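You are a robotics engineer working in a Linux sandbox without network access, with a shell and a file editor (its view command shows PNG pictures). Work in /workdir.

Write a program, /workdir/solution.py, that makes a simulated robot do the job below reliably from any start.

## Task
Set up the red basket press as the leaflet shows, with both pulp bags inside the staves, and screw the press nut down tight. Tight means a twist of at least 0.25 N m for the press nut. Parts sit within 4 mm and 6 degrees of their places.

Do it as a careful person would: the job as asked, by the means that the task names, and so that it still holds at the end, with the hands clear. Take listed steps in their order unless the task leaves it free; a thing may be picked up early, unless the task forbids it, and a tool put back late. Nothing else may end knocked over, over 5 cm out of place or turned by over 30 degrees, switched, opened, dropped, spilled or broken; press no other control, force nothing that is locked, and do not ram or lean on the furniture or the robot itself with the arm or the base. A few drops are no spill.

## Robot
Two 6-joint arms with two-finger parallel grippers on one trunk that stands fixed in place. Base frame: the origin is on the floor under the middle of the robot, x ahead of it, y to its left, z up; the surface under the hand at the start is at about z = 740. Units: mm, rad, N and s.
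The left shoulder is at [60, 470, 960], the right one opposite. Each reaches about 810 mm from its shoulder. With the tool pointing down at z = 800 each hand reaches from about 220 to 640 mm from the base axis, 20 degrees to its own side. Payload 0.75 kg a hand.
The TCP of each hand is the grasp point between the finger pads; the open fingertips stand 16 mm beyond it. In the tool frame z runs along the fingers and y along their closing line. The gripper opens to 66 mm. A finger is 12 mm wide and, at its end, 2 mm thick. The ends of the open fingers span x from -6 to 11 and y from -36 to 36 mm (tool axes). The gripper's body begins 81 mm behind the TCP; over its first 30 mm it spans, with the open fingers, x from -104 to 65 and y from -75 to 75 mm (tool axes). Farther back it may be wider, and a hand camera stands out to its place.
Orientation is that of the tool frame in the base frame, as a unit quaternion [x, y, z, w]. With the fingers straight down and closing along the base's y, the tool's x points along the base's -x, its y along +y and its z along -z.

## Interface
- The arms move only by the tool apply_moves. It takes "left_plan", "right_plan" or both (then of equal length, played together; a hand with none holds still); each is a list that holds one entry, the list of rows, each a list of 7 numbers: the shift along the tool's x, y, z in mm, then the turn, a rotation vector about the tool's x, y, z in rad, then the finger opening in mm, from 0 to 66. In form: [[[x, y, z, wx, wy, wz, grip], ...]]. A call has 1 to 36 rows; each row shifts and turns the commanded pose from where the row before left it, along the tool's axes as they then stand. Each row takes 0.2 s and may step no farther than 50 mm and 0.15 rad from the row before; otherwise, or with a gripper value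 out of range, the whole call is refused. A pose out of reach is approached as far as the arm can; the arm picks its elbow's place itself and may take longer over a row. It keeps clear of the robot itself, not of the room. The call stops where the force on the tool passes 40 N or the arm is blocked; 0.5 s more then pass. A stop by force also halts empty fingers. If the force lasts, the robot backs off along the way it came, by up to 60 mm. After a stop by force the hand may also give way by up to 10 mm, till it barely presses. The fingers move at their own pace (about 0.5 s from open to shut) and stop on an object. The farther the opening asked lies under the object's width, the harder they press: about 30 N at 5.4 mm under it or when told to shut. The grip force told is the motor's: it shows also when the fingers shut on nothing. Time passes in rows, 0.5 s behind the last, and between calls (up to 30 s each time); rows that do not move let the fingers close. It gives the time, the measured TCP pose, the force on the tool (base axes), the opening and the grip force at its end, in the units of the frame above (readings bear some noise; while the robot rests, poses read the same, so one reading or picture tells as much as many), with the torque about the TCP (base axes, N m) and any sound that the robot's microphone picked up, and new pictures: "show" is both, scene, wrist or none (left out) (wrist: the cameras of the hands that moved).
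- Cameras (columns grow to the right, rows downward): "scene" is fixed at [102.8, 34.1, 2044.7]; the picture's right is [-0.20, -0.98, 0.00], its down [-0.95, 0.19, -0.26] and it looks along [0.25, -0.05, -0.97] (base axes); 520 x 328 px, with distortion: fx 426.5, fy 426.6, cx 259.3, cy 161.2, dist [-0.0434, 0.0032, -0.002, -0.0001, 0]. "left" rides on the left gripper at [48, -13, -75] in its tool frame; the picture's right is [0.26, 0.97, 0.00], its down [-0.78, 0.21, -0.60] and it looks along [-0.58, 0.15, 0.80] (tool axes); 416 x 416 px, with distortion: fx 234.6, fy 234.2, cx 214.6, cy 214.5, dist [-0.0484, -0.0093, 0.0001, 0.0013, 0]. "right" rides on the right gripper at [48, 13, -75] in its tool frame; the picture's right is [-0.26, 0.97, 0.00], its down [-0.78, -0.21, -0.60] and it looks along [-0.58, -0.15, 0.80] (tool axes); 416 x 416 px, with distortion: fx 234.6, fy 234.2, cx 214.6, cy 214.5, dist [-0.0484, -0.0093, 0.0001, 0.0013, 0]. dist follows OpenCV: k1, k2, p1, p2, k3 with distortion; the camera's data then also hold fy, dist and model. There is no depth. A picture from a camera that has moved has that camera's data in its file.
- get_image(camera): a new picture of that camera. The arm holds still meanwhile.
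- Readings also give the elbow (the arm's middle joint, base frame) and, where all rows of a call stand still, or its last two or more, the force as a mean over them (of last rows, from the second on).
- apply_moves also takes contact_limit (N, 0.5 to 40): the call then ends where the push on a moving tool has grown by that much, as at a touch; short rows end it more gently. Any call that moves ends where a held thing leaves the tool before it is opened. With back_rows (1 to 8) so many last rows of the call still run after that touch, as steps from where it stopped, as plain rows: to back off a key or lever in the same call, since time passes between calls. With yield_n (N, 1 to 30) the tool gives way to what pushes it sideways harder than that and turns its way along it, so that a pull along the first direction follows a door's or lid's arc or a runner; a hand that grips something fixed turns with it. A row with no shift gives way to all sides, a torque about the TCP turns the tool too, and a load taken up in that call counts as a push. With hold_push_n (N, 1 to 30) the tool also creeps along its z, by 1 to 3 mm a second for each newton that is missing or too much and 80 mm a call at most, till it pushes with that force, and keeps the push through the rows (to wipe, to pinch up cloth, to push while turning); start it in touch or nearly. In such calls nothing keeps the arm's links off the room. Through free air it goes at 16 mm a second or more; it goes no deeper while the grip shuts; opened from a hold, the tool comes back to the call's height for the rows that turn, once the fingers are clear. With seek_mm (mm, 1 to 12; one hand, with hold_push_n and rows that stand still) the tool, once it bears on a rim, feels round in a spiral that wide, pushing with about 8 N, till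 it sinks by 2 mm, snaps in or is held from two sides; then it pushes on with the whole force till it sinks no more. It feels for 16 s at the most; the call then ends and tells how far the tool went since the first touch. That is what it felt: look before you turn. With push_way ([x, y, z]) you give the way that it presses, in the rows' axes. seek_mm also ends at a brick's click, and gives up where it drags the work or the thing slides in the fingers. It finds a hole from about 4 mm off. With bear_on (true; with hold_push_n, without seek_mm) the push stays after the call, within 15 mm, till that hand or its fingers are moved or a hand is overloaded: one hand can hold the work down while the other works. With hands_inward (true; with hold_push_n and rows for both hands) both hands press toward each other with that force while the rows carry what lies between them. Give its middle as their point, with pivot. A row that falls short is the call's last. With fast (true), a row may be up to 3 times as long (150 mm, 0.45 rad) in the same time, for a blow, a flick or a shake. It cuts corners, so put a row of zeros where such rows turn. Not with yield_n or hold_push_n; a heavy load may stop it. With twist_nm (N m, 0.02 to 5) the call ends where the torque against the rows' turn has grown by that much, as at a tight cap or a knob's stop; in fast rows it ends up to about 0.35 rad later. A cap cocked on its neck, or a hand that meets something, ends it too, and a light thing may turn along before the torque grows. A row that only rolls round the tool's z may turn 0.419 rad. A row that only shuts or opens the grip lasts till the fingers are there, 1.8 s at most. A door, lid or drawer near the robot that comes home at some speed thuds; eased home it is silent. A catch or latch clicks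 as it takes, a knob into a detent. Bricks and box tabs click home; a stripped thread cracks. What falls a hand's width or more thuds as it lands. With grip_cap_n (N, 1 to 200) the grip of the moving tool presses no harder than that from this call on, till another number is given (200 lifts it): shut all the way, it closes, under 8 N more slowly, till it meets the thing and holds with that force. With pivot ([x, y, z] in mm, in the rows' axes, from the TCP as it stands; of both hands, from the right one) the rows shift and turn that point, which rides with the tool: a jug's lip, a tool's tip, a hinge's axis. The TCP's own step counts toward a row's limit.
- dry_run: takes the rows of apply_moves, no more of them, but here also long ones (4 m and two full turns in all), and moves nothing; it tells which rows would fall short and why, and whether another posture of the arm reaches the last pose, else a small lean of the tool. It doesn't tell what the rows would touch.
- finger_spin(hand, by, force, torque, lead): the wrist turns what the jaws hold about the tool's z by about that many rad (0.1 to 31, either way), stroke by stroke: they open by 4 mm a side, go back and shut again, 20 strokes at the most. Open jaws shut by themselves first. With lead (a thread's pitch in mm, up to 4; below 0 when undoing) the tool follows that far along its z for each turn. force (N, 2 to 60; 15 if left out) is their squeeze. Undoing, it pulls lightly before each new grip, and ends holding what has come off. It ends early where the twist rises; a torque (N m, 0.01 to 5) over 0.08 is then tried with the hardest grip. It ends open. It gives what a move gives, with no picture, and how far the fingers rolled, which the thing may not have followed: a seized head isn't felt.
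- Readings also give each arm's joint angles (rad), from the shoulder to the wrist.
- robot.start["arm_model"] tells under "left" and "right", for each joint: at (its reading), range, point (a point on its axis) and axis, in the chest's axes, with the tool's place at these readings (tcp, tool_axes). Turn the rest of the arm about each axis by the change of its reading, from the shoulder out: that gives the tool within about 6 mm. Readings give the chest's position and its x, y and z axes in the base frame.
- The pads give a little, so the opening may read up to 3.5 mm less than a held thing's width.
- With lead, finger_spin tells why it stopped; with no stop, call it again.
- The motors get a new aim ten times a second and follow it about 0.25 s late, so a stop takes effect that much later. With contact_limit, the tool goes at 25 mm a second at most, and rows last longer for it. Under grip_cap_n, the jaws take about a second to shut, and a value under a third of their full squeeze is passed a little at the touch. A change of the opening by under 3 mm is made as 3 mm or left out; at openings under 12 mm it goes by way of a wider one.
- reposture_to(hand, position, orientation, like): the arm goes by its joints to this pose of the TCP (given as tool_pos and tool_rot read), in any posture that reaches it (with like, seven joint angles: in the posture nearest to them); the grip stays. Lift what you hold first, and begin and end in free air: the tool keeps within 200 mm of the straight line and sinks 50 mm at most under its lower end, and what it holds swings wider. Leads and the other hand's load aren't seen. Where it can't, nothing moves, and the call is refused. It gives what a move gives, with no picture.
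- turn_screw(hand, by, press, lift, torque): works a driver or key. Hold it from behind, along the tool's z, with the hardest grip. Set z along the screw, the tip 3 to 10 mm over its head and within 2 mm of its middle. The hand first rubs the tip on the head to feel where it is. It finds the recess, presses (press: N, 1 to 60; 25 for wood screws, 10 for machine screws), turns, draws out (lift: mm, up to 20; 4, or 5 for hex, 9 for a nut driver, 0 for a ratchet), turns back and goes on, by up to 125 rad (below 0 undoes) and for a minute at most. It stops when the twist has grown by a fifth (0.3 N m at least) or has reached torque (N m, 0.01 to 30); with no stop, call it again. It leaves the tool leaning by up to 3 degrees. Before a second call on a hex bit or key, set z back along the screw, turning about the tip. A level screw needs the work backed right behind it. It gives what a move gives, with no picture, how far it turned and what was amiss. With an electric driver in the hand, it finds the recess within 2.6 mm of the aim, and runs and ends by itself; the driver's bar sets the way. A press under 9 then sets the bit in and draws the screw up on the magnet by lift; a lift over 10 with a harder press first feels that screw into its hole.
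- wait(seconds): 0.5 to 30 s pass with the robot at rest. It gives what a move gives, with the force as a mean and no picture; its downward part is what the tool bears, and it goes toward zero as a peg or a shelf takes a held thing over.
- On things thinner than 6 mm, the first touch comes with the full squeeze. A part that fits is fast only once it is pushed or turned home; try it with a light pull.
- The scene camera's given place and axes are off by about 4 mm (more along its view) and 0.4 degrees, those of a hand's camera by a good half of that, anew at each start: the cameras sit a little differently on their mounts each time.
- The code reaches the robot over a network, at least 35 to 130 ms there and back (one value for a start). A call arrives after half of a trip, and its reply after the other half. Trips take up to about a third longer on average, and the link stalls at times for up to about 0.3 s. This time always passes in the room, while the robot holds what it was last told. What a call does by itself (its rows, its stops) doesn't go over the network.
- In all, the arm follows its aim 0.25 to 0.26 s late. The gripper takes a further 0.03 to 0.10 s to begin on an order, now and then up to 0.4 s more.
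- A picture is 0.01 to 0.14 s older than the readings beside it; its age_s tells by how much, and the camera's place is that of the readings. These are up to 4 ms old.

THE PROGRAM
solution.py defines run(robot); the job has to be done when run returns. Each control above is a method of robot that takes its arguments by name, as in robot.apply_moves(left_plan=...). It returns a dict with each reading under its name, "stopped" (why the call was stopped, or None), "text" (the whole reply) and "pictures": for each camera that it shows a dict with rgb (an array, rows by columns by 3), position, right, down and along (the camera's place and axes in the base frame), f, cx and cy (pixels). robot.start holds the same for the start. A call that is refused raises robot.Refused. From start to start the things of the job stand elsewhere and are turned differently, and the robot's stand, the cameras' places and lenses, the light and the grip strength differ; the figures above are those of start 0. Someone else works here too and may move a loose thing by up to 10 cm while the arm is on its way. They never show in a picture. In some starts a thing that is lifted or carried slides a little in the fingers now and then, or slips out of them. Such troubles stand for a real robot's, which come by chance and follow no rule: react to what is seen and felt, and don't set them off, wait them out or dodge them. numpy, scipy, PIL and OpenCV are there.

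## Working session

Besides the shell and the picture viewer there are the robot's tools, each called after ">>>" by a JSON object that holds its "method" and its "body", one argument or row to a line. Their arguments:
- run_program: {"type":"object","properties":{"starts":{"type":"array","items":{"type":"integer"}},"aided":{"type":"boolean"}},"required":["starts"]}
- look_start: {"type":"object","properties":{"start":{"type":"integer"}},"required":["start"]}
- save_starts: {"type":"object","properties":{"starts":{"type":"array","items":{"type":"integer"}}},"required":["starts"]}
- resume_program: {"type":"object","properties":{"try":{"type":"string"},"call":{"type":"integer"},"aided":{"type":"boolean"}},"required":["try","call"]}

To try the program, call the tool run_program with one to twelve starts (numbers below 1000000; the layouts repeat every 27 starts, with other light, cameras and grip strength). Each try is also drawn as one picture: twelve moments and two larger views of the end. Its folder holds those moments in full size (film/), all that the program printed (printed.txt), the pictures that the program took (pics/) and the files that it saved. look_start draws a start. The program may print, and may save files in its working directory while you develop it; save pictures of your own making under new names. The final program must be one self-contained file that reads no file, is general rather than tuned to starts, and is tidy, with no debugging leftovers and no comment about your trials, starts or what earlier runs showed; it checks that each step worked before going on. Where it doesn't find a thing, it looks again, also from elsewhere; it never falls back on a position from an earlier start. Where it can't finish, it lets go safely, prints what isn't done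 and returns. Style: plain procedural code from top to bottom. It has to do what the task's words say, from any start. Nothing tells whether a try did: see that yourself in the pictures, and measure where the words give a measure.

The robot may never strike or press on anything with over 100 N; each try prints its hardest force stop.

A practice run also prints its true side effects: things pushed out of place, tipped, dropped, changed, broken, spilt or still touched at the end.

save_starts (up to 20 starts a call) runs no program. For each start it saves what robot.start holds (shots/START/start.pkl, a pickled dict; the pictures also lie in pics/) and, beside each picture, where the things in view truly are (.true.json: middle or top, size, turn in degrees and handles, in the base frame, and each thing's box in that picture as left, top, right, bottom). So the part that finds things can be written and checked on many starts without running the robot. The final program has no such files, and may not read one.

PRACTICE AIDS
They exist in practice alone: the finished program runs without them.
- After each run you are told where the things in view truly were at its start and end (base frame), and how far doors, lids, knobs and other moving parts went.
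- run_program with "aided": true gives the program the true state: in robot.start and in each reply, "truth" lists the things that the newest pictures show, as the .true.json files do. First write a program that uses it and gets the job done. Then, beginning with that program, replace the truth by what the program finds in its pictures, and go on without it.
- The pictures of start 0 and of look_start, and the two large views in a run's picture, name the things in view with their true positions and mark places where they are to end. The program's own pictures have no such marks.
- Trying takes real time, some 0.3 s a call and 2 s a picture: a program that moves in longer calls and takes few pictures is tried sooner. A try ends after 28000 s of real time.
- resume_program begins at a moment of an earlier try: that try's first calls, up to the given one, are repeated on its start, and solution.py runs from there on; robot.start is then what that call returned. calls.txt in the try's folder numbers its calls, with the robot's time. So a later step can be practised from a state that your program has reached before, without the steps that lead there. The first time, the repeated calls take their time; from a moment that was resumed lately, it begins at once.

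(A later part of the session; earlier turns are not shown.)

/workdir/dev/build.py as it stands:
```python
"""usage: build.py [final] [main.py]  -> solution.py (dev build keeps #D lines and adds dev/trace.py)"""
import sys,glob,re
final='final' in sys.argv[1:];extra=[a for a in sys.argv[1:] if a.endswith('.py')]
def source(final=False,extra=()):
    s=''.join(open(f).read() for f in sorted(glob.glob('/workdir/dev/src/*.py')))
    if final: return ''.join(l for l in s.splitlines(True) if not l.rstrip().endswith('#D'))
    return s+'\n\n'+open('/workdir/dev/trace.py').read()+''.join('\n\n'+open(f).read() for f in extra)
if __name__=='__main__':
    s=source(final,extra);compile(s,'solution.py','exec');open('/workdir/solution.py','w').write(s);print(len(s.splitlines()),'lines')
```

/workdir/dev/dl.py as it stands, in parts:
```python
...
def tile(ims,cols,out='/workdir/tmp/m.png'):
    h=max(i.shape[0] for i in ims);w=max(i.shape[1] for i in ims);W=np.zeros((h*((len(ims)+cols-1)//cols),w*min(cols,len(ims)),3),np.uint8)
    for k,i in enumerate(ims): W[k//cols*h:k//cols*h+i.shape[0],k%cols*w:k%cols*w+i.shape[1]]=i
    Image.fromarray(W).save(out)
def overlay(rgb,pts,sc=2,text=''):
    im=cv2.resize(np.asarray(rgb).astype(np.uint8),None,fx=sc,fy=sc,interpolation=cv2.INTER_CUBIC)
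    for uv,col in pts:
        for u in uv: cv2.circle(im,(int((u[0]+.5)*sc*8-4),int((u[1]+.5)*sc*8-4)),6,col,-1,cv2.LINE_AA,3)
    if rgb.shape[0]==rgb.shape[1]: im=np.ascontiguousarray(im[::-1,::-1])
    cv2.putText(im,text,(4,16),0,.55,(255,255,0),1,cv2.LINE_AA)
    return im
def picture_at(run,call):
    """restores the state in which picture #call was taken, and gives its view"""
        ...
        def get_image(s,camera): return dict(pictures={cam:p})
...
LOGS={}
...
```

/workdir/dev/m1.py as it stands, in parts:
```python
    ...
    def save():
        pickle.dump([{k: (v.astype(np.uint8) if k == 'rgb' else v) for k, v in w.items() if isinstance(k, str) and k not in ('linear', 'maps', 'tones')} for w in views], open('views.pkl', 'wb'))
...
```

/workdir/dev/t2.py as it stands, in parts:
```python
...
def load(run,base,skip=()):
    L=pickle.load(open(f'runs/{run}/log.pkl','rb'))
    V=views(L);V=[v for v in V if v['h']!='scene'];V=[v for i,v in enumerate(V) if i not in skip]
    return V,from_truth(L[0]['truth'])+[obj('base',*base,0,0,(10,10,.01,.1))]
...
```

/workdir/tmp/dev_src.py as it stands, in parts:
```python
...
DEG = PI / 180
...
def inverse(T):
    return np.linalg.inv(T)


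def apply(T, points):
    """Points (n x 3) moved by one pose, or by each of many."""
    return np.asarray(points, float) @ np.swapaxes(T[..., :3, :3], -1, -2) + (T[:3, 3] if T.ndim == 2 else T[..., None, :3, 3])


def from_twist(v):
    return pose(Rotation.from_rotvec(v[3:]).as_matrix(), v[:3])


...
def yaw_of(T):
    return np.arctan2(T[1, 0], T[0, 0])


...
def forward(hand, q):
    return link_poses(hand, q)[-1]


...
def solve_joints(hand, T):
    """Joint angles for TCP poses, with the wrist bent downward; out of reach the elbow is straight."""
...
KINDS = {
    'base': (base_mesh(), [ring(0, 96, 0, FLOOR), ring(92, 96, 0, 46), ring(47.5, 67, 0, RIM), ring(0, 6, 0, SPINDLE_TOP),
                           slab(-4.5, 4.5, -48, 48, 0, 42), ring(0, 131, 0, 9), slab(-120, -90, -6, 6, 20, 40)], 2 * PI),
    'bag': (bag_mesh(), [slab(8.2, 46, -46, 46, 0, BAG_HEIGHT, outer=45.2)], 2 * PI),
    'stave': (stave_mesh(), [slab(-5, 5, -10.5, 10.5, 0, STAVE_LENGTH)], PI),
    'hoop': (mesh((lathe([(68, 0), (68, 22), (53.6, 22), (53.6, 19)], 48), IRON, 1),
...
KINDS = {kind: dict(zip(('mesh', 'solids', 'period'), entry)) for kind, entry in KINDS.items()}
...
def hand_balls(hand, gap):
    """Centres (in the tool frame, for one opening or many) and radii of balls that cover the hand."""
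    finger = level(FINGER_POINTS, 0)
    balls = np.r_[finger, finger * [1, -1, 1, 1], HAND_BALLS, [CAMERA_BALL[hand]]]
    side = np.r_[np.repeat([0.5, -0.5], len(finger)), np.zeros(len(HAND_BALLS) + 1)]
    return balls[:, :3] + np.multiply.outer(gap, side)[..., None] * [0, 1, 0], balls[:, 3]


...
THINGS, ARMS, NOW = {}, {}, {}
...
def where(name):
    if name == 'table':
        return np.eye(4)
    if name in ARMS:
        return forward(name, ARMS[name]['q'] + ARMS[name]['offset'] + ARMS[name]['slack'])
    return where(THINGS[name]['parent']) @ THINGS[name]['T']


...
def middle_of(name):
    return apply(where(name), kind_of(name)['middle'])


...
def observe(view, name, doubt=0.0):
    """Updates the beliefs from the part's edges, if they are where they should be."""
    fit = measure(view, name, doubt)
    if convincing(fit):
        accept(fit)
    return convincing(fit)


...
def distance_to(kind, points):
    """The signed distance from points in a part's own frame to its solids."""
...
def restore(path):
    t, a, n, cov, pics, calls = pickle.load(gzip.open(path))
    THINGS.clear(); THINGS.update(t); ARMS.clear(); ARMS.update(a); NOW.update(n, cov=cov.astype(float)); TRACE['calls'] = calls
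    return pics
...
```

View /workdir/tmp/m.png

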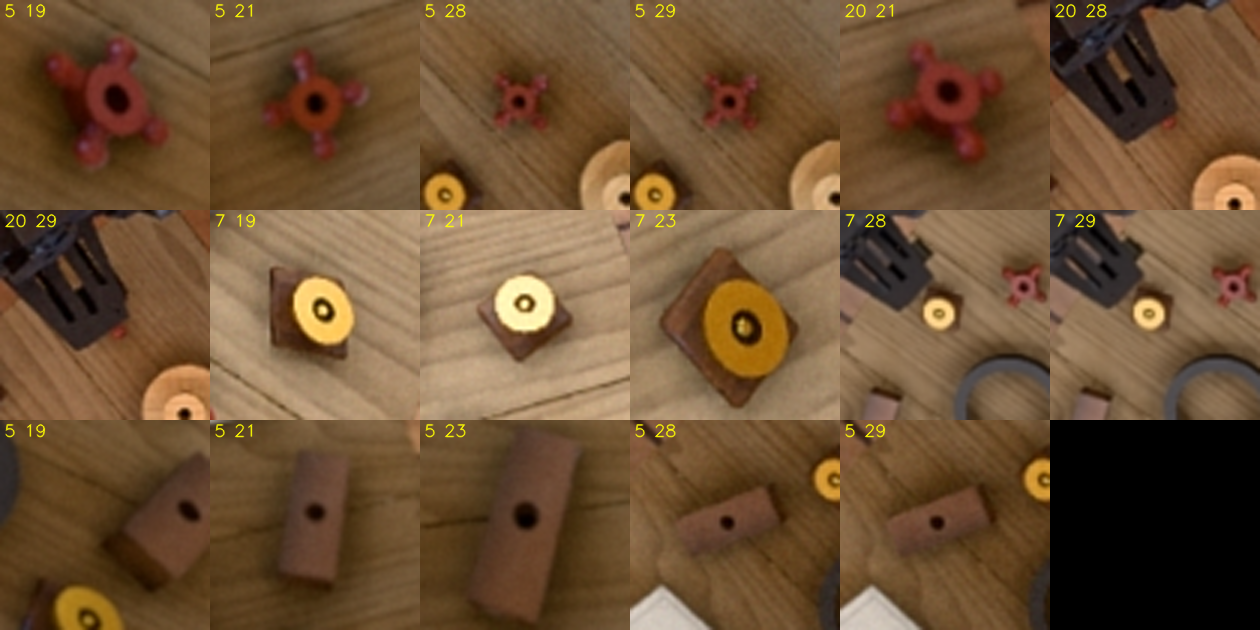

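```bash
cd /workdir; export OMP_NUM_THREADS=1 OPENBLAS_NUM_THREADS=1; cat > dev/v7.py <<'EOF'
exec(open('/workdir/dev/dl.py').read())
ims=[]
for run in ['032_start9','032_start17','032_start18','030_start26','030_start13','030_start19']:
    d='/workdir/runs/'+run; L=pickle.load(open(d+'/calls.pkl','rb'))[0]
    c=[c for c,n,k,r in L if n=='get_image' and k['camera']=='scene'][1 if run[2]=='2' else 0]
    v=picture_at(run,c); restore((glob.glob(d+'/ck/survey*')+glob.glob(d+'/ck/end*'))[0])
    print(run,*['%s(%d,%d,%d)'%(n,*where(n)[:2,3],yaw_of(where(n))/DEG) for n in ('base','leaflet','block','hoop','nut','washer','plate')])
    ims.append(overlay(v['rgb'][40:270,130:450],[],2,run))
tile(ims,2)
EOF
python dev/v7.py
```

```text
032_start9 base(471,-3,0) leaflet(672,-27,0) block(723,-371,-13) hoop(481,-221,0) nut(346,-389,20) washer(539,-365,0) plate(308,-251,0)
032_start17 base(472,4,0) leaflet(654,10,-4) block(704,-348,36) hoop(525,-161,0) nut(418,-414,1) washer(556,-376,0) plate(337,-286,0)
032_start18 base(472,1,0) leaflet(690,-80,0) block(653,-372,6) hoop(535,-164,0) nut(332,-356,7) washer(458,-357,0) plate(313,-202,0)Traceback (most recent call last):
  File "/workdir/dev/v7.py", line 7, in <module>
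    print(run,*['%s(%d,%d,%d)'%(n,*where(n)[:2,3],yaw_of(where(n))/DEG) for n in ('base','leaflet','block','hoop','nut','washer','plate')])
                                   ~~~~~^^^
  File "/workdir/tmp/dev_src.py", line 397, in where
    return where(THINGS[name]['parent']) @ THINGS[name]['T']
                 ~~~~~~^^^^^^
KeyError: 'block'
```

View /workdir/tmp/m.png

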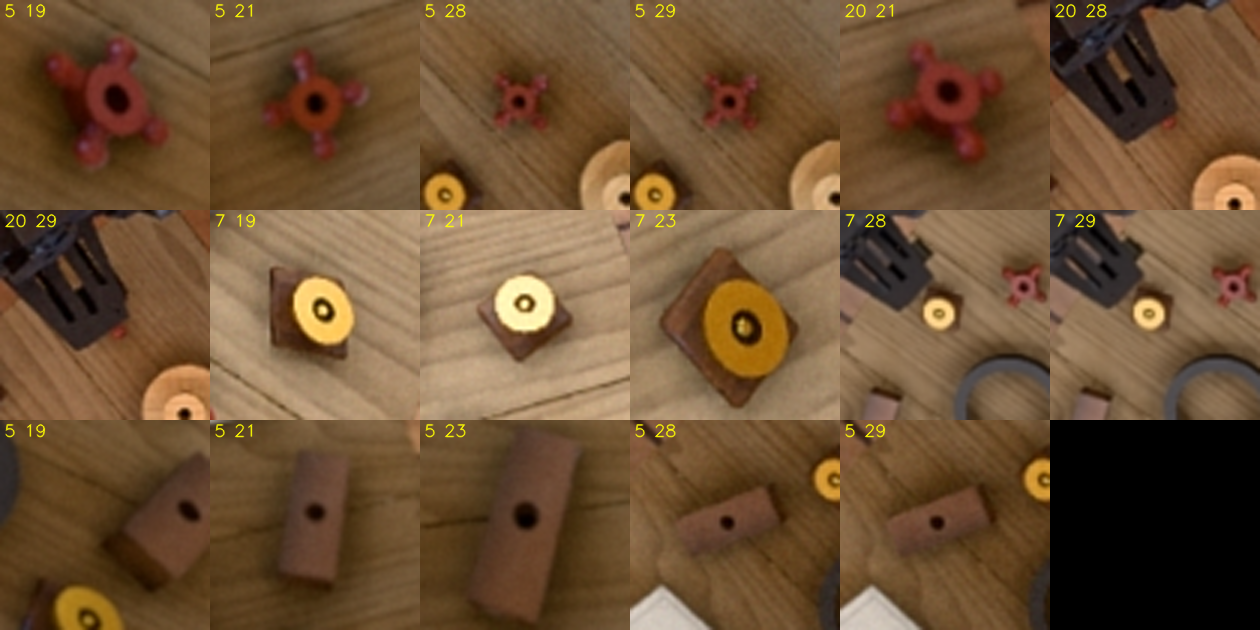

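```bash
cd /workdir; export OMP_NUM_THREADS=1 OPENBLAS_NUM_THREADS=1; awk '/STEP stave 8/,/MISHAP #327/' runs/032_start4/log.txt | sed 's/  */ /g; s/\[ /[/g' | cut -c1-150 | head -32; echo; awk '/STEP the near/,/MISHAP #89/' runs/032_start6/log.txt | sed 's/  */ /g; s/\[ /[/g' | cut -c1-150 | head -50
```

```text
STEP stave 8 of 12
PLAN #311 stave 1 left pick cost 4.2 t85 z55 w21 -> hand-over t10 z95 w10
 travel left 3 [-1.34 0.68 1.89 1.48 1.51 -2.66]
 move#312 left 41 lag [-8.8 248.2 -20.1 14. -25.7 -231.2] at [346.1 155.2 980.1] F [1. -2.2 -1. ] gap 35.1 
 move#313 left 41 lag [-5.4 8.3 -0.3 -1.9 -16.4 -5.2] at [346.2 151.6 893. ] F [-1.1 1.9 2. ] gap 35.1 
 picture #314 ['left']
 fit left base None
 fit left rack n=59 sh=0.07 m=0.51 s=3.6 [0.29 2.14 -0.03 0.11 -0.09 0.2 ] sw -0.10 
 fit left stave 1 n=73 sh=0.14 m=0.79 s=0.6 [0.1 0.11 -0.04 -0.06 0.02 0.04] sw -0.12 
 move#315 left 7 lag [2.8 11.5 -1.6 -3.1 4.6 -8.9] at [346.6 149. 882.6] F [-0.7 2.5 1.1] gap 35.1 
 settle left 0 [-1.26 3.4 -0.64]
 move#316 left 7 lag [1. 8.9 0.8 -1.5 4.2 -7.1] at [345.9 152.7 881.1] F [-1.2 1.7 1. ] gap 35.1 
 settle left 1 [-0.53 -0.42 0.77]
 move#317 left 12 lag [-1.1 143.2 -54.7 -1.3 -7.8 -82. ] at [346.1 152.8 855.5] F [-0.6 2. 0.6] gap 35.1 
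 move#318 left 7 lag [-3.4 277.3 -109.7 -0.9 -20.2 -157.3] at [346.2 152.7 855.5] F [0. 1.8 0.7] gap 35.1 
 settle left 0 [-0.88 -0.39 -46.58]
 move#319 left 8 lag [-4.7 260.9 -71.4 0.2 -20.1 -182.2] at [348.5 142.2 894.8] F [-0.4 3.1 1.4] gap 35.1 
 settle left 1 [-3.1 10.31 -85.86]
MISHAP #319 the fingers did not get round the stave 1
CHECKPOINT mishap 319
 move#320 left 16 lag [-4.7 176. 120.8 110. -149.7 -271.1] at [292.8 161.1 965.4] F [0.1 -2.6 -0.5] gap 35.1 
 picture #321 ['left']
 fit left base n=147 sh=0.17 m=0.68 s=0.5 [-0.15 -1.2 0.71 -0.1 -0.03 -0.09] sw -0.01 
 fit left rack n=310 sh=0.34 m=0.73 s=19.4 [-1.09 0.99 -0.8 -0.15 -0.02 0.22] sw -0.25 
 fit left rack n=318 sh=0.35 m=0.75 s=1.4 [-0.66 1.09 1.05 0.15 -0.4 -0.06] sw -0.20 
PLAN #321 stave 1 left pick cost 4.5 t85 z55 w21 -> hand-over t10 z95 w10
 travel left 1 [-1.35 0.68 1.89 1.48 1.52 -2.67]
 move#322 left 11 lag [2.2 34.6 -11.4 11.1 10.2 -19.4] at [343.6 153.1 896.3] F [0. 3.1 0.8] gap 35.1 
 picture #323 ['left']
 fit left base None
 fit left rack n=55 sh=0.06 m=0.73 s=3.2 [-1.3 0.74 -0.74 0.06 0.21 0.14] sw -0.18 
 fit left stave 1 n=64 sh=0.13 m=0.79 s=7.9 [0.26 -0.35 0.21 0.04 0.12 0.19] sw -0.39 

STEP the near pulp bag
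PLAN #55 bag 0 left pick cost 12.8 t10 z55 w36 -> spot [320. 90.]
 travel left 3 [-0.91 0.86 0.95 -0.23 1.22 1.2 ]
 move#56 left 16 lag [-3.2 -6.8 3.9 -6.5 12.6 -8.2] at [381.2 -4.8 845.3] F [3.2 -3.3 -1.1] gap 50.0 
 picture #57 ['left']
 fit left base n=210 sh=0.23 m=0.80 s=0.5 [0.67 0.11 0.38 0.04 -0.09 -0.04] sw -0.03 
 fit left rack None
 fit left bag 0 n=162 sh=0.39 m=0.78 s=1.1 [-1.05 0.33 -0.31 -0.02 -0.06 2.67] sw -0.09 
 move#58 left 7 lag [6.6 26.8 -8.1 -8.7 9.3 11. ] at [377.6 -2.4 838.4] F [-0.3 -0.2 1.3] gap 50.0 
 settle left 0 [0.83 -0.41 -2.65]
 move#59 left 7 lag [6.8 29.1 -15.8 -7.1 10.8 8. ] at [377.2 -1.7 801.8] F [-0.8 1.9 1.4] gap 50.0 
 move#60 left 2 lag [6.1 23.9 -9.9 -8.5 4.3 10.3] at [377.5 -1.1 800.4] F [-0.3 0.6 3.5] gap 36.9 {'grip_cap_n': 15} 
 shut left bag 0 36.9 36.34159267012575 [-0.59 1.61 -0.84 -0. -0. -0. ] 14.8
 move#61 left 8 lag [3. -9.3 -22.1 -8.5 11.4 -1.4] at [378.6 1.5 839.3] F [0.6 -0.6 -2.9] gap 36.9 
 picture #62 ['left']
 fit left base n=176 sh=0.20 m=0.79 s=0.8 [-0.01 0.65 -0.08 0.06 0.02 0.03] sw -0.03 
 fit left rack None
 fit left bag 0 n=262 sh=0.58 m=0.72 s=5.6 [1.48 -0.2 1.78 1.52 -1.22 0.17] sw 0.07 
 fit left bag 0 n=266 sh=0.59 m=0.72 s=2.5 [1.42 -0.07 1.95 1.56 -1.17 0.16] sw 0.06 
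PLAN #62 bag 0 left held cost 15.6 t12 z52 w36 -> spot [264. -53.]
 travel left 1 [-1.08 0.94 0.82 -0.27 1.3 1.32]
 move#63 left 6 lag [-1.7 8.8 11.1 -3.5 -10.1 7.4] at [290.9 -65.4 838. ] F [-2.3 4.4 -0.2] gap 36.9 
 picture #64 ['left']
 fit left base None
 fit left rack None
 fit left bag 0 n=266 sh=0.59 m=0.71 s=0.3 [0.02 -0.01 0.06 -0. 0.04 -0. ] sw 0.10 
 fit left bag 0 n=267 sh=0.59 m=0.72 s=0.3 [-0. 0.02 0.11 0.01 0.06 -0. ] sw 0.10 
 move#65 left 7 lag [8.1 18.7 7.5 -8.2 6.9 5.4] at [290.4 -65.8 810.2] F [-0.2 -0.1 -0.8] gap 36.9 
 settle left 0 [-0.38 2.91 -2.32]
 move#66 left 7 lag [7.1 23.2 1.4 -2.5 9.8 6. ] at [290.2 -63.2 808.4] F [0.5 -0.5 0.1] gap 36.9 
 settle left 1 [0.81 0.19 -1.08]
 move#67 left 5 lag [6.4 26. 7.4 1.2 -5.9 7.3] at [289.9 -62.6 800.9] F [-2.2 1.5 6.1] gap 36.9 
 move#68 left 2 lag [6.8 23.1 7. -1.2 6.3 9.1] at [291.1 -64.1 799.1] F [-0.9 1.4 1.1] gap 44.9 
 move#69 left 10 lag [2.6 -18.1 11.4 -2. -3.7 -1.6] at [293.8 -66.2 851.9] F [-0.1 0.2 -1.7] gap 44.9 
 picture #70 ['left']
 fit left base None
 fit left rack None
 fit left bag 0 n=211 sh=0.53 m=0.82 s=0.5 [-1.85 -0.15 -0.19 0.02 -0.07 -0.23] sw -0.02 
PLAN #70 bag 0 right pick cost 6.7 t25 z60 w36
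 move#71 left 24 lag [-53.5 0.6 -19.7 51.5 12.7 -69.5] at [286.1 510.8 1080. ] F [1.6 0.1 1.3] gap 44.9 
 travel right 1 [1.04 0.86 1.01 0.01 1.67 -2.9 ]
 move#72 right 36 lag [7.9 -0.2 -16.5 16.7 3.9 -6.4] at [294.5 -66. 836.2] F [-1.6 -4.1 0.2] gap 50.0 
 picture #73 ['right']
 fit right base None
 fit right rack None
 fit right bag 0 n=169 sh=0.64 m=0.31 s=0.6 [-1.02 -0.56 -0.11 -0.04 0.06 -0.05] sw -0.06 NO
MISHAP #73 the bag 0 is not where it was
CHECKPOINT mishap 73
 move#74 right 3 lag [1.4 -27.5 -9.9 3.4 3.4 3.7] at [292.9 -67.1 839.2] F [-0.1 -0.6 -1.3] gap 50.0 
 move#75 right 28 lag [0.6 13.6 -9.1 3.1 0.1 4.1] at [312.7 -43.7 860. ] F [-0.4 -2.1 0.6] gap 50.0 
```

```bash
cd /workdir; export OMP_NUM_THREADS=1 OPENBLAS_NUM_THREADS=1; awk '/MISHAP #73/,/MISHAP #109/' runs/032_start6/log.txt | grep -vE "fit (left|right|scene) (base|rack)" | sed 's/  */ /g; s/\[ /[/g' | cut -c1-130 | head -60; python dev/ov.py 032_start6 -s 1 -c 4 70 73 76 $(grep -oE "picture #[0-9]+" runs/032_start6/log.txt | cut -d'#' -f2 | awk '$1>76 && $1<102' | head -5)
```

```text
MISHAP #73 the bag 0 is not where it was
CHECKPOINT mishap 73
 move#74 right 3 lag [1.4 -27.5 -9.9 3.4 3.4 3.7] at [292.9 -67.1 839.2] F [-0.1 -0.6 -1.3] gap 50.0 
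 move#75 right 28 lag [0.6 13.6 -9.1 3.1 0.1 4.1] at [312.7 -43.7 860. ] F [-0.4 -2.1 0.6] gap 50.0 
 picture #76 ['right']
 fit right bag 0 n=156 sh=0.56 m=0.27 s=5.9 [-0.35 -4.97 1.68 4.85 -1.58 0.65] sw 0.01 NO
 move#77 left 22 lag [-11.9 -2.7 0.3 2.4 4.4 4.4] at [307.6 103.8 875.2] F [1.4 1.1 1. ] gap 44.9 
 picture #78 ['left']
 fit left bag 0 n=115 sh=0.62 m=0.22 s=0.9 [0.18 -0.21 1.83 -1.02 -1.26 -2.91] sw 0.03 NO
 move#79 left 22 lag [-0.1 -2.3 -20.9 8. 0.2 -4. ] at [287.5 507.5 1084.6] F [0.5 -0.2 -2. ] gap 44.9 
 move#80 right 20 lag [24.8 2.6 -8.4 -30.1 -0.4 28.4] at [293.7 -487.9 1088.1] F [1.5 0.5 0.6] gap 50.0 
 picture #81 ['scene']
 move#82 right 16 lag [4.7 4.4 -34.2 5.6 13. 0. ] at [243. -61.7 1009.1] F [-1.1 -4.2 -0.8] gap 50.0 
 picture #83 ['right']
 find bag 0 0.07 (array([251., -81., 740.]), -10)
 find bag 0 0.07 (array([262., -211., 740.]), 175)
 move#84 right 17 lag [15.2 0.8 -2.4 -21.1 -3.6 16.8] at [294.4 -487.5 1089.1] F [0.3 -0.1 1.9] gap 50.0 
 picture #85 ['scene']
 move#86 right 7 lag [4.4 14.8 -29.6 2.2 11.9 -1.7] at [400.6 -364.3 1081. ] F [-2.8 -0.8 -1.5] gap 50.0 
 picture #87 ['right']
 find bag 0 0.17 (array([323., -552., 740.]), 1)
PLAN #87 bag 0 right pick cost 5.4 t25 z60 w36
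 travel right 1 [0.09 0.1 2.33 -0.7 0.81 2.06]
 move#88 right 17 lag [-5.1 -2. 15.6 -10.8 -9.6 13.4] at [350.1 -535. 847.4] F [1.7 0.8 -1.1] gap 50.0 
 picture #89 ['right']
 fit right bag 0 n=150 sh=0.62 m=0.48 s=2.8 [-8.68 -7.5 0.71 -0.08 -0.02 -1.29] sw 0.19 NO
MISHAP #89 the bag 0 is not where it was
CHECKPOINT mishap 89
 move#90 right 6 lag [-3.3 7.8 8.6 -0.2 -2.2 -8.7] at [358.4 -547.2 856.7] F [-0.6 0.5 1.8] gap 50.0 
 picture #91 ['right']
 fit right bag 0 n=127 sh=0.42 m=0.42 s=9.9 [27.65 -26.63 -0.01 2. -0.15 -0.29] sw -0.03 NO
 move#92 right 13 lag [3. 6.9 -18.1 -1.1 4.7 -1.2] at [294.4 -488.7 1091. ] F [0.1 0.3 -1.5] gap 50.0 
 picture #93 ['scene']
 move#94 right 7 lag [4.2 13.7 -6.5 -13.4 2. 4.3] at [305.4 -574.9 1039.8] F [-2.3 0.6 -0.9] gap 50.0 
 picture #95 ['right']
 find bag 0 0.13 (array([431., -461., 740.]), 0)
 find bag 0 0.1 (array([279., -583., 740.]), 1)
 move#96 right 7 lag [16.1 -5.8 5.8 1.6 3.6 23.1] at [296.5 -491. 1089.9] F [1.9 -0.3 1.1] gap 50.0 
 picture #97 ['scene']
 move#98 right 6 lag [-1.9 3.2 -5.8 7.3 -4.5 0.1] at [356.9 -375.6 1092.5] F [-2.3 -0.6 -2. ] gap 50.0 
 picture #99 ['right']
 find bag 0 0.17 (array([284., -580., 740.]), 0)
PLAN #99 bag 0 right pick cost 5.4 t25 z60 w36
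 travel right 1 [-0.01 0.01 2.46 -0.74 0.74 2.03]
 move#100 right 17 lag [-11.5 10.9 8.3 -7.3 -4.5 1.5] at [309.7 -562.2 845. ] F [0.2 -0.5 0.5] gap 50.0 
 picture #101 ['right']
 fit right bag 0 n=145 sh=0.62 m=0.48 s=5.7 [-2.83 -14.93 0.97 -0.07 -0.17 -0.09] sw 0.29 NO
MISHAP #101 the bag 0 is not where it was
CHECKPOINT mishap 101
 move#102 right 6 lag [4.7 -12.1 -4.8 -2.4 0.3 -7.8] at [320.5 -550.9 867. ] F [-0.4 0.2 -1.8] gap 50.0 
 picture #103 ['right']
 fit right bag 0 n=134 sh=0.46 m=0.49 s=3.1 [2.06 0.42 -2.92 1.05 3.92 -0.38] sw -0.10 NO
 move#104 right 12 lag [-0.4 3.2 -15.7 -2.4 3.6 -2.6] at [295.2 -487.7 1090.9] F [0.1 0.2 -1.8] gap 50.0 
 picture #105 ['scene']
 move#106 right 5 lag [7.1 2. 11.2 -3.4 -2.8 6.2] at [270.9 -497.6 1039. ] F [2. -0.5 2.1] gap 50.0 
 picture #107 ['right']
 find bag 0 0.18 (array([181., -638., 740.]), 0)
PLAN #107 bag 0 right pick cost 13.0 t0 z55 w36 -> spot [277. -22.]
 travel right None [-0.8 -0.15 2.56 -0.09 0.71 0.75]
MISHAP #107 the right arm has no clear way
```

View /workdir/tmp/m.png

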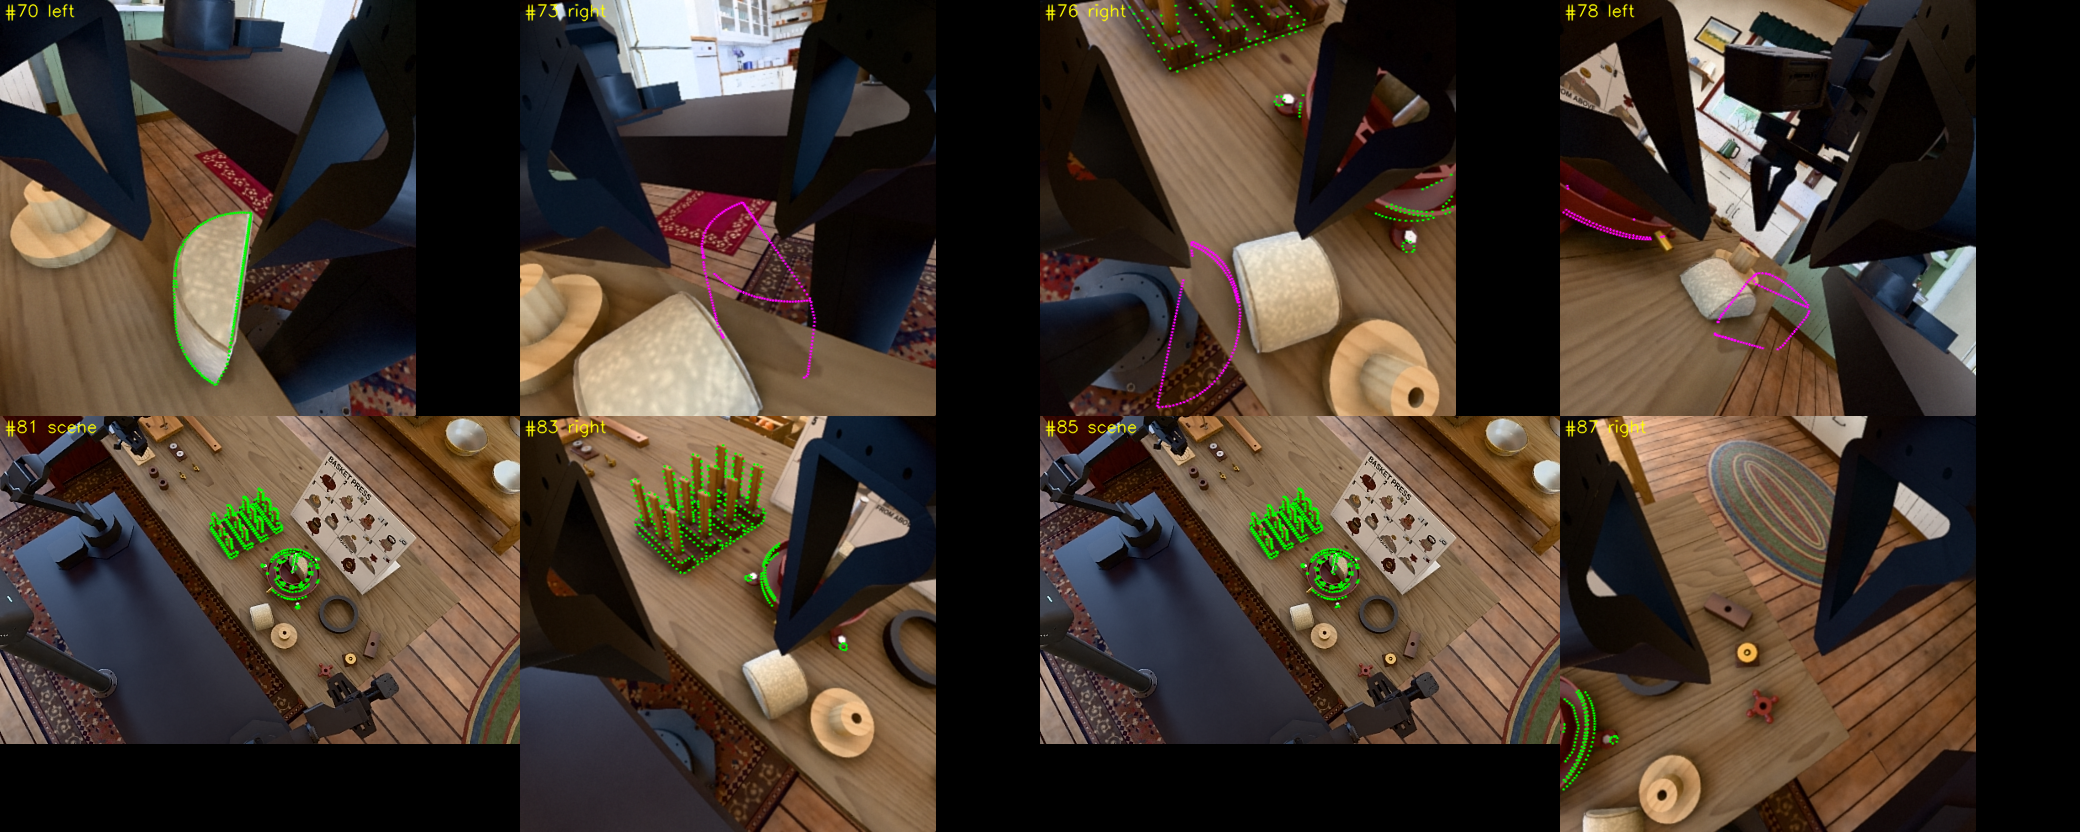

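```bash
cd /workdir; export OMP_NUM_THREADS=1 OPENBLAS_NUM_THREADS=1; cat > dev/v8.py <<'EOF'
exec(open('/workdir/dev/dl.py').read())
v=picture_at('032_start6',70); observe(v,'bag 0'); NOW['unknown up to']=0
L={c:(k,r) for c,n,k,r in LOGS['/workdir/runs/032_start6'][0]}
print('bag',middle_of('bag 0'),yaw_of(where('bag 0'))/DEG)
for c,h in ((71,'left'),(72,'right')):
    rows=L[c][0][h+'_plan'][0]; T=forward(h,ARMS[h]['aim']); out=[]
    for r in rows:
        T=T@from_twist(np.array(r[:6])); q=solve_joints(h,T); Tt=forward(h,q+ARMS[h]['offset']+ARMS[h]['slack'])
        cen,rad=hand_balls(h,50); d=distance_to(KINDS['bag'],apply(inverse(where('bag 0'))@Tt,cen))-rad
        out.append((*Tt[:3,3].round(),d.min().round(),*cen[d.argmin()].round()))
    print(c,h,'t',L[c][1]['t']-L[c-1][1]['t'],len(rows)); print(np.array(out)[:6] if h=='left' else np.array(out)[-12:]); print(L[c][1]['text'][:300])
    print([l for l in L[c][1]['text'].splitlines() if not l.startswith(('left_','right_','chest','t:'))])
EOF
python dev/v8.py
```

```text
bag [280.73 -71.07 775.  ] -46.00052472122548Traceback (most recent call last):
  File "/workdir/dev/v8.py", line 11, in <module>
    print(c,h,'t',L[c][1]['t']-L[c-1][1]['t'],len(rows)); print(np.array(out)[:6] if h=='left' else np.array(out)[-12:]); print(L[c][1]['text'][:300])
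                               ~~~~~~~~~^^^^^
KeyError: 't'
```

```bash
cd /workdir; export OMP_NUM_THREADS=1 OPENBLAS_NUM_THREADS=1; sed -i "s/L\[c\]\[1\]\['t'\]-L\[c-1\]\[1\]\['t'\],//; s/ print(L\[c\]\[1\]\['text'\]\[:300\])//" dev/v8.py; python dev/v8.py; sed -n 69,74p runs/032_start6/calls.txt | cut -c1-100
```

```text
bag [280.73 -71.07 775.  ] -46.00052472122548
71 left t 24
[[322. -42. 874.  48.   8. -25.  16.]
 [346. -18. 894.  82.   2. -25.  16.]
 [368.   8. 914. 125.   2. -25.  16.]
 [387.  36. 933. 170.   0. -29.  13.]
 [404.  65. 951. 214.   0. -29.  13.]
 [418.  95. 968. 258.   0. -29.  13.]]
["left joints allow a turn about the tool's z of: [2.967, -3.142]"]
72 right t 36
[[ 381. -172.  947.  196.    0.  -29.   13.]
 [ 375. -158.  936.  170.    0.  -29.   13.]
 [ 367. -143.  925.  144.    0.  -29.   13.]
 [ 358. -129.  914.  119.    0.  -29.   13.]
 [ 349. -116.  902.   94.    0.  -29.   13.]
 [ 339. -103.  890.   71.    2.  -25.   16.]
 [ 328.  -91.  878.   51.   12.  -25.   16.]
 [ 316.  -80.  866.   35.   12.  -25.   16.]
 [ 304.  -69.  853.   23.   12.  -25.   16.]
 [ 297.  -64.  847.   17.   12.  -25.   16.]
 [ 293.  -61.  843.   14.   12.  -25.   16.]
 [ 291.  -59.  840.   13.   12.  -25.   16.]]
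["right joints allow a turn about the tool's z of: [5.934, 0.0]"]
69 180.8 s apply_moves
70 180.9 s get_image
71 186.9 s apply_moves
72 194.7 s apply_moves
73 194.7 s get_image
74 195.9 s apply_moves
```

```bash
cd /workdir; f(){ grep -B$3 -A$4 -m1 "$2" runs/032_start$1/log.txt | grep -vE "fit (left|right|scene) (base|rack|hoop|plate) n|CHECKP|settle" | sed 's/  */ /g; s/\[ /[/g; s/lag \[[^]]*\]//' | cut -c1-120; echo; }; f 10 "MISHAP #547" 5 22; f 17 "MISHAP #363" 12 9; f 21 "MISHAP #953" 5 16;  f 12 "MISHAP #586" 9 22; f 18 "MISHAP #471" 6 16
```

```text
 fit right base None
 fit right rack None
 fit right hoop None
 fit right plate None
 fit right block n=188 sh=0.59 m=0.54 s=2.0 [0.59 1.37 0.5 0.15 0.03 2.47] sw -0.17 NO
MISHAP #547 the block is not where it was
 move#548 right 3  at [589. -423.6 800.9] F [1.6 0. -1.4] gap 50.4 
 move#549 right 5  at [555. -449.1 815.3] F [3. 0.2 -1.6] gap 50.4 
 picture #550 ['right']
 fit right base None
 fit right rack None
 fit right hoop None
 fit right plate None
 fit right block n=204 sh=0.90 m=0.61 s=1.6 [2.84 1.81 0.23 0.34 -2.61 2.14] sw -0.15 
PLAN #550 block right pick cost 1.3 t25 z19 w36
 travel right 1 [-0.04 0.65 1.58 0.55 0.63 -1.2 ]
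 move#551 right 5  at [592.8 -426.8 801.7] F [-2.1 0.1 1.6] gap 50.4 
 picture #552 ['right']
 fit right base None
 fit right rack None
 fit right hoop None
 fit right plate None
 fit right block n=215 sh=0.88 m=0.59 s=5.7 [-1.08 0.48 -0.1 0.1 0.67 0.41] sw -0.25 
 move#553 right 7  at [589.1 -425.9 786.9] F [-1.4 0. 1.1] gap 50.4 
 move#554 right 7  at [596.1 -427.9 793.7] F [0.3 0. 0.2] gap 50.4 

 fit left rack None
 fit left stave 10 n=74 sh=0.43 m=0.59 s=6.2 [-0.41 0.09 0.55 0.91 0.57 0.61] sw 0.37 
== seated [-0.3 0. 0.4 0.9 0.6 0.6] sd [0.34 0.39 0.48 0.29 0.22 0.92]
STEP stave 9 of 12
PLAN #361 stave 0 left pick cost 1.8 t60 z80 w10
 travel left 2 [-0.3 0.23 2.31 -1.49 0.96 2.4 ]
 move#362 left 16  at [344.2 210.5 894.1] F [2. -1.2 -1.1] gap 24.0 
 picture #363 ['left']
 fit left stave 0 n=65 sh=0.19 m=0.45 s=17.0 [1.6 0.45 0.06 -0.03 0.24 0.44] sw -0.36 NO
MISHAP #363 the stave 0 is not where it was
 move#364 left 9  at [400.6 331.6 853. ] F [-1.5 -0.2 0.4] gap 24.0 
 picture #365 ['left']
PLAN #365 stave 0 left pick cost 1.7 t60 z80 w10
 travel left 2 [-0.3 0.23 2.32 -1.51 0.97 2.43]
 move#366 left 9  at [346.2 214.6 889.2] F [0.7 0.5 1.5] gap 24.0 

 fit left base None
 fit left rack None
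 fit left hoop None
 fit left plate None
 fit left nut n=228 sh=0.47 m=0.16 s=1.1 [-0.23 -0.68 -0.68 -0.08 0.09 -0.04] sw -0.06 NO
MISHAP #953 the nut is not where it was
 move#954 left 3  at [293.4 20.6 794. ] F [1.4 -1.3 -1.3] gap 41.7 
 move#955 left 4  at [331.4 20.2 844.4] F [0.5 -0.7 -2.6] gap 41.7 
 picture #956 ['left']
 fit left base None
 fit left rack None
 fit left hoop None
 fit left plate None
 fit left nut n=160 sh=0.50 m=0.19 s=8.5 [4.14 0.58 4.23 -1.18 1.12 12.46] sw 0.03 NO
 move#957 right 20  at [338.6 -70.7 804. ] F [-1. -1.7 1.5] gap 35.5 
 picture #958 ['right']
 fit right plate None
 fit right nut n=132 sh=0.46 m=0.14 s=1.9 [2.07 1.59 -1.54 -2.44 -0.96 0.19] sw 0.05 NO

 fit right base None
 fit right rack None
 fit right hoop None
 fit right plate None
 fit right block n=266 sh=0.89 m=0.80 s=6.1 [-0.5 -0.27 -0.52 0.1 0.27 0.06] sw -0.43 
 fit right block n=265 sh=0.89 m=0.80 s=5.9 [-0.48 -0.27 -0.53 0.11 0.24 0.05] sw -0.43 
PLAN #585 block right held cost 0.0 t15 z18 w35
 travel right 2 [0.66 0.6 1. 0.23 1.37 -0.89]
 move#586 right 17  at [552.3 -273.7 894.4] F [0.4 -0.7 -1.3] gap 0.0 STOP stopped in row 7 (right hand): the held thing
MISHAP #586 the right arm was stopped (stopped in row 7 (right hand): the held thing left the tool; the commanded pose i
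 move#587 right 2  at [552.6 -273.9 894.7] F [1. 0.3 -0.2] gap 0.0 
 move#588 right 2  at [552.7 -274.1 894.6] F [1.3 0.8 -0.8] gap 14.1 
 move#589 left 20  at [299.3 505.3 1087.8] F [2.6 0.4 1.5] gap 30.9 
 move#590 right 20  at [294.5 -503.7 1087.3] F [1.2 -0.7 0.2] gap 14.1 
 picture #591 ['scene']
 move#592 right 13  at [524.8 -242.4 1068. ] F [-3.9 -2.5 -2.3] gap 14.1 
 picture #593 ['right']
 fit right rack None
 find block 0.26 (array([562., -338., 740.]), 54)
PLAN #593 block right pick cost 0.9 t15 z19 w36
 travel right 1 [0.18 0.9 1.04 0.21 1.38 -2.35]
 move#594 right 23  at [558.4 -334.4 797.4] F [0.8 0.2 0.9] gap 50.0 
 picture #595 ['right']

 move#468 right 7  at [313.7 -203.7 819.9] F [0.9 0. 1.3] gap 53.9 
 move#469 right 6  at [312.6 -203.3 785.2] F [0. -0.4 1.7] gap 53.9 
 move#470 right 2  at [312.5 -203.4 785. ] F [-0.1 0.9 3.3] gap 39.1 {'grip_cap_n': 200} 
 shut right plate 39.1 40.0 [-1.27 -0.71 -0.91 0. -0. -0. ] 33.1
 move#471 right 8  at [313.8 -201.5 826.4] F [-0.7 0.4 -1.4] gap 0.0 STOP stopped in row 8 (right hand): the held thing 
MISHAP #471 the right arm was stopped (stopped in row 8 (right hand): the held thing left the tool; the commanded pose i
 move#472 right 2  at [313.8 -200.9 826.5] F [1.1 0.6 0.2] gap 0.0 
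 move#473 right 2  at [313.5 -201.4 826.3] F [-0.8 0.8 0.1] gap 14.0 
 move#474 right 15  at [301.4 -499.6 1088. ] F [0. 0.9 -0.7] gap 14.0 
 picture #475 ['scene']
 move#476 right 13  at [285.4 -142.8 1095.5] F [-1.8 -3.1 -1.8] gap 14.0 
 picture #477 ['right']
 fit right rack None
 find plate 0.36 (array([311., -204., 740.]), 0)
PLAN #477 plate right pick cost 0.9 t30 z38 w40
 travel right 1 [1.05 0.23 2.28 -0.93 0.57 1.86]
```

```bash
cd /workdir; export OMP_NUM_THREADS=1 OPENBLAS_NUM_THREADS=1; awk '/STEP the nut/,/MISHAP #953/' runs/032_start21/log.txt | grep -E "PLAN|fit .* nut|picture|travel" | sed 's/  */ /g; s/\[ /[/g' | cut -c1-110 | tail -12;  awk '/MISHAP #953/,/STEP screw/' runs/032_start21/log.txt | grep -E "PLAN|find"| sed 's/  */ /g; s/\[ /[/g' | cut -c1-110; python dev/ov.py 032_start21 -s 0.9 -c 4 $(grep -oE "picture #[0-9]+" runs/032_start21/log.txt | cut -d'#' -f2 | awk '$1>946 && $1<959' | tail -4)
```

```text
 fit right nut n=204 sh=0.37 m=0.70 s=2.2 [1.18 1.61 1.79 0.27 -0.65 0.76] sw 0.10 
PLAN #943 nut right held cost 9.5 t9 z17 w27 -> spot [296. 16.]
 travel right 1 [1.04 0.83 1.16 0.19 1.2 -1.53]
 picture #945 ['right']
 fit right nut n=206 sh=0.37 m=0.70 s=0.3 [-0.17 -0.08 0.11 -0.21 0.26 -0.12] sw 0.09 
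 fit right nut n=205 sh=0.37 m=0.71 s=0.3 [-0.21 -0.09 0.15 -0.21 0.3 -0.11] sw 0.08 
 picture #950 ['right']
 fit right nut n=214 sh=0.51 m=0.66 s=0.6 [1.68 1.81 -0.19 0. 0.01 0.25] sw 0.07 
PLAN #950 nut left pick cost 2.5 t40 z24 w28
 travel left 2 [-0.86 0.72 1.55 -0.93 0.88 1.99]
 picture #953 ['left']
 fit left nut n=228 sh=0.47 m=0.16 s=1.1 [-0.23 -0.68 -0.68 -0.08 0.09 -0.04] sw -0.06 NO
 find nut 0.23 (array([359., -46., 740.]), 6)
PLAN #963 nut left pick cost 3.2 t35 z24 w28
PLAN #971 nut left held cost 0.3 t35 z23 w27
```

View /workdir/tmp/m.png

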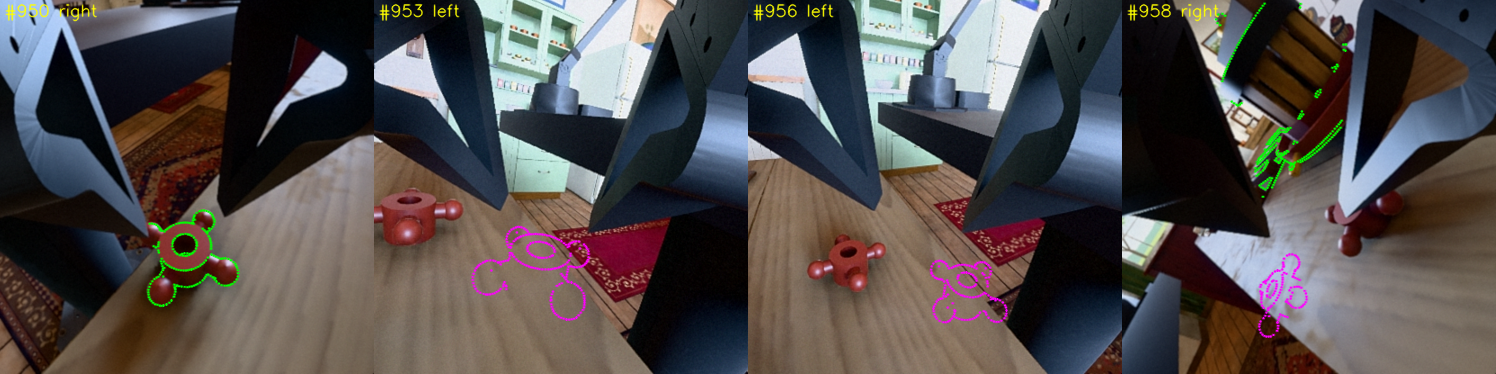

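```bash
cd /workdir; cat > solution.py <<'EOF'
import pickle, numpy as np
from PIL import Image
def run(robot):
    L={c:(k,r) for c,n,k,r in pickle.load(open('/workdir/runs/032_start6/calls.pkl','rb'))[0]}
    ims=[]
    def snap(): ims.append(robot.get_image(camera='scene')['pictures']['scene']['rgb'][140:260,200:340])
    snap()
    for c,h,cuts in ((71,'left',(0,24)),(72,'right',(0,18,24,28,32,36))):
        rows=L[c][0][h+'_plan'][0]
        for a,b in zip(cuts,cuts[1:]):
            robot.apply_moves(**{h+'_plan':[rows[a:b]]}); snap()
    robot.wait(seconds=1); snap()
    Image.fromarray(np.vstack([np.hstack(ims[:4]),np.hstack(ims[4:])])).resize((1400,600),Image.BICUBIC).save('/workdir/tmp/m.png')
EOF
```

```text
(no output)
```

>>> {"method": "resume_program", "body": {
  "try": "032_start6",
  "call": 70
}}

```text
start 6: the program ran to its end; ended at 198 s after 15 calls; force stops 0; side effects: none; picture: runs/033_start6/film.png
truly, at the start (base frame, mm): oak stave middle [411.0, 274.0, 803.0], turned -95.0 degrees; oak stave middle [406.0, 224.0, 803.0], turned -95.0 degrees; oak stave middle [402.0, 175.0, 803.0], turned -95.0 degrees; oak stave middle [477.0, 268.0, 803.0], turned -95.0 degrees; oak stave middle [472.0, 219.0, 803.0], turned -95.0 degrees; oak stave middle [468.0, 169.0, 803.0], turned -95.0 degrees; oak stave middle [542.0, 263.0, 803.0], turned -95.0 degrees; oak stave middle [538.0, 213.0, 803.0], turned -95.0 degrees; oak stave middle [534.0, 163.0, 803.0], turned -95.0 degrees; oak stave middle [608.0, 257.0, 803.0], turned -95.0 degrees; oak stave middle [604.0, 207.0, 803.0], turned -95.0 degrees; oak stave middle [599.0, 157.0, 803.0], turned -95.0 degrees; pulp bag middle [337.0, 231.0, 775.0], turned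 92.0 degrees; pulp bag middle [380.0, -17.0, 775.0], turned -116.0 degrees; iron hoop middle [556.0, -260.0, 751.0], turned -170.0 degrees; pressing plate middle [356.0, -205.0, 765.0], turned -158.0 degrees
truly, at the end (base frame, mm): oak stave middle [411.0, 274.0, 803.0], turned -95.0 degrees; oak stave middle [406.0, 224.0, 803.0], turned -95.0 degrees; oak stave middle [402.0, 175.0, 803.0], turned -95.0 degrees; oak stave middle [477.0, 268.0, 803.0], turned -95.0 degrees; oak stave middle [472.0, 219.0, 803.0], turned -95.0 degrees; oak stave middle [468.0, 169.0, 803.0], turned -95.0 degrees; oak stave middle [542.0, 263.0, 803.0], turned -95.0 degrees; oak stave middle [538.0, 213.0, 803.0], turned -95.0 degrees; oak stave middle [534.0, 163.0, 803.0], turned -95.0 degrees; oak stave middle [608.0, 257.0, 803.0], turned -95.0 degrees; oak stave middle [604.0, 207.0, 803.0], turned -95.0 degrees; oak stave middle [599.0, 157.0, 803.0], turned -95.0 degrees; pulp bag middle [548.0, -53.0, 805.0], turned -94.0 degrees; pulp bag middle [338.0, -102.0, 759.0], turned -113.0 degrees; iron hoop middle [556.0, -260.0, 751.0], turned -170.0 degrees; pressing plate middle [356.0, -205.0, 765.0], turned -158.0 degrees
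```

View /workdir/tmp/m.png

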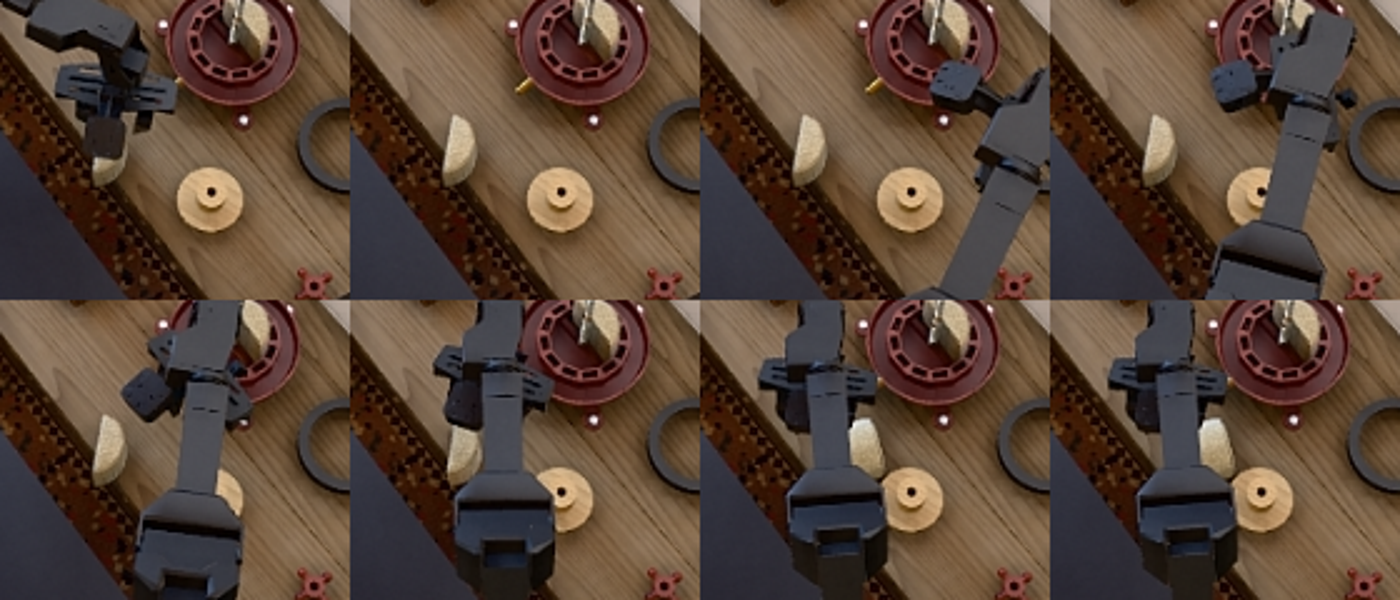

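```bash
cd /workdir; cat > solution.py <<'EOF'
import pickle, numpy as np
def run(robot):
    L={c:(k,r) for c,n,k,r in pickle.load(open('/workdir/runs/032_start6/calls.pkl','rb'))[0]}
    robot.apply_moves(**L[71][0]); rows=L[72][0]['right_plan'][0]; f=open('/workdir/tmp/a.txt','w')
    cuts=(0,31,32,33,34,35,36)
    for a,b in zip(cuts,cuts[1:]):
        r=robot.apply_moves(right_plan=[rows[a:b]],show='both')
        print(b,r['right_tool_pos'],r['right_ft_force'],[(t['centre'],t['yaw'],t['tilt']) for t in r['truth'] if 'bag' in t['name'] and t['centre'][0]<450],[l for l in r['text'].splitlines() if not l.startswith(('left','right','chest','t:'))][:2],file=f,flush=True)
EOF
```

```text
(no output)
```

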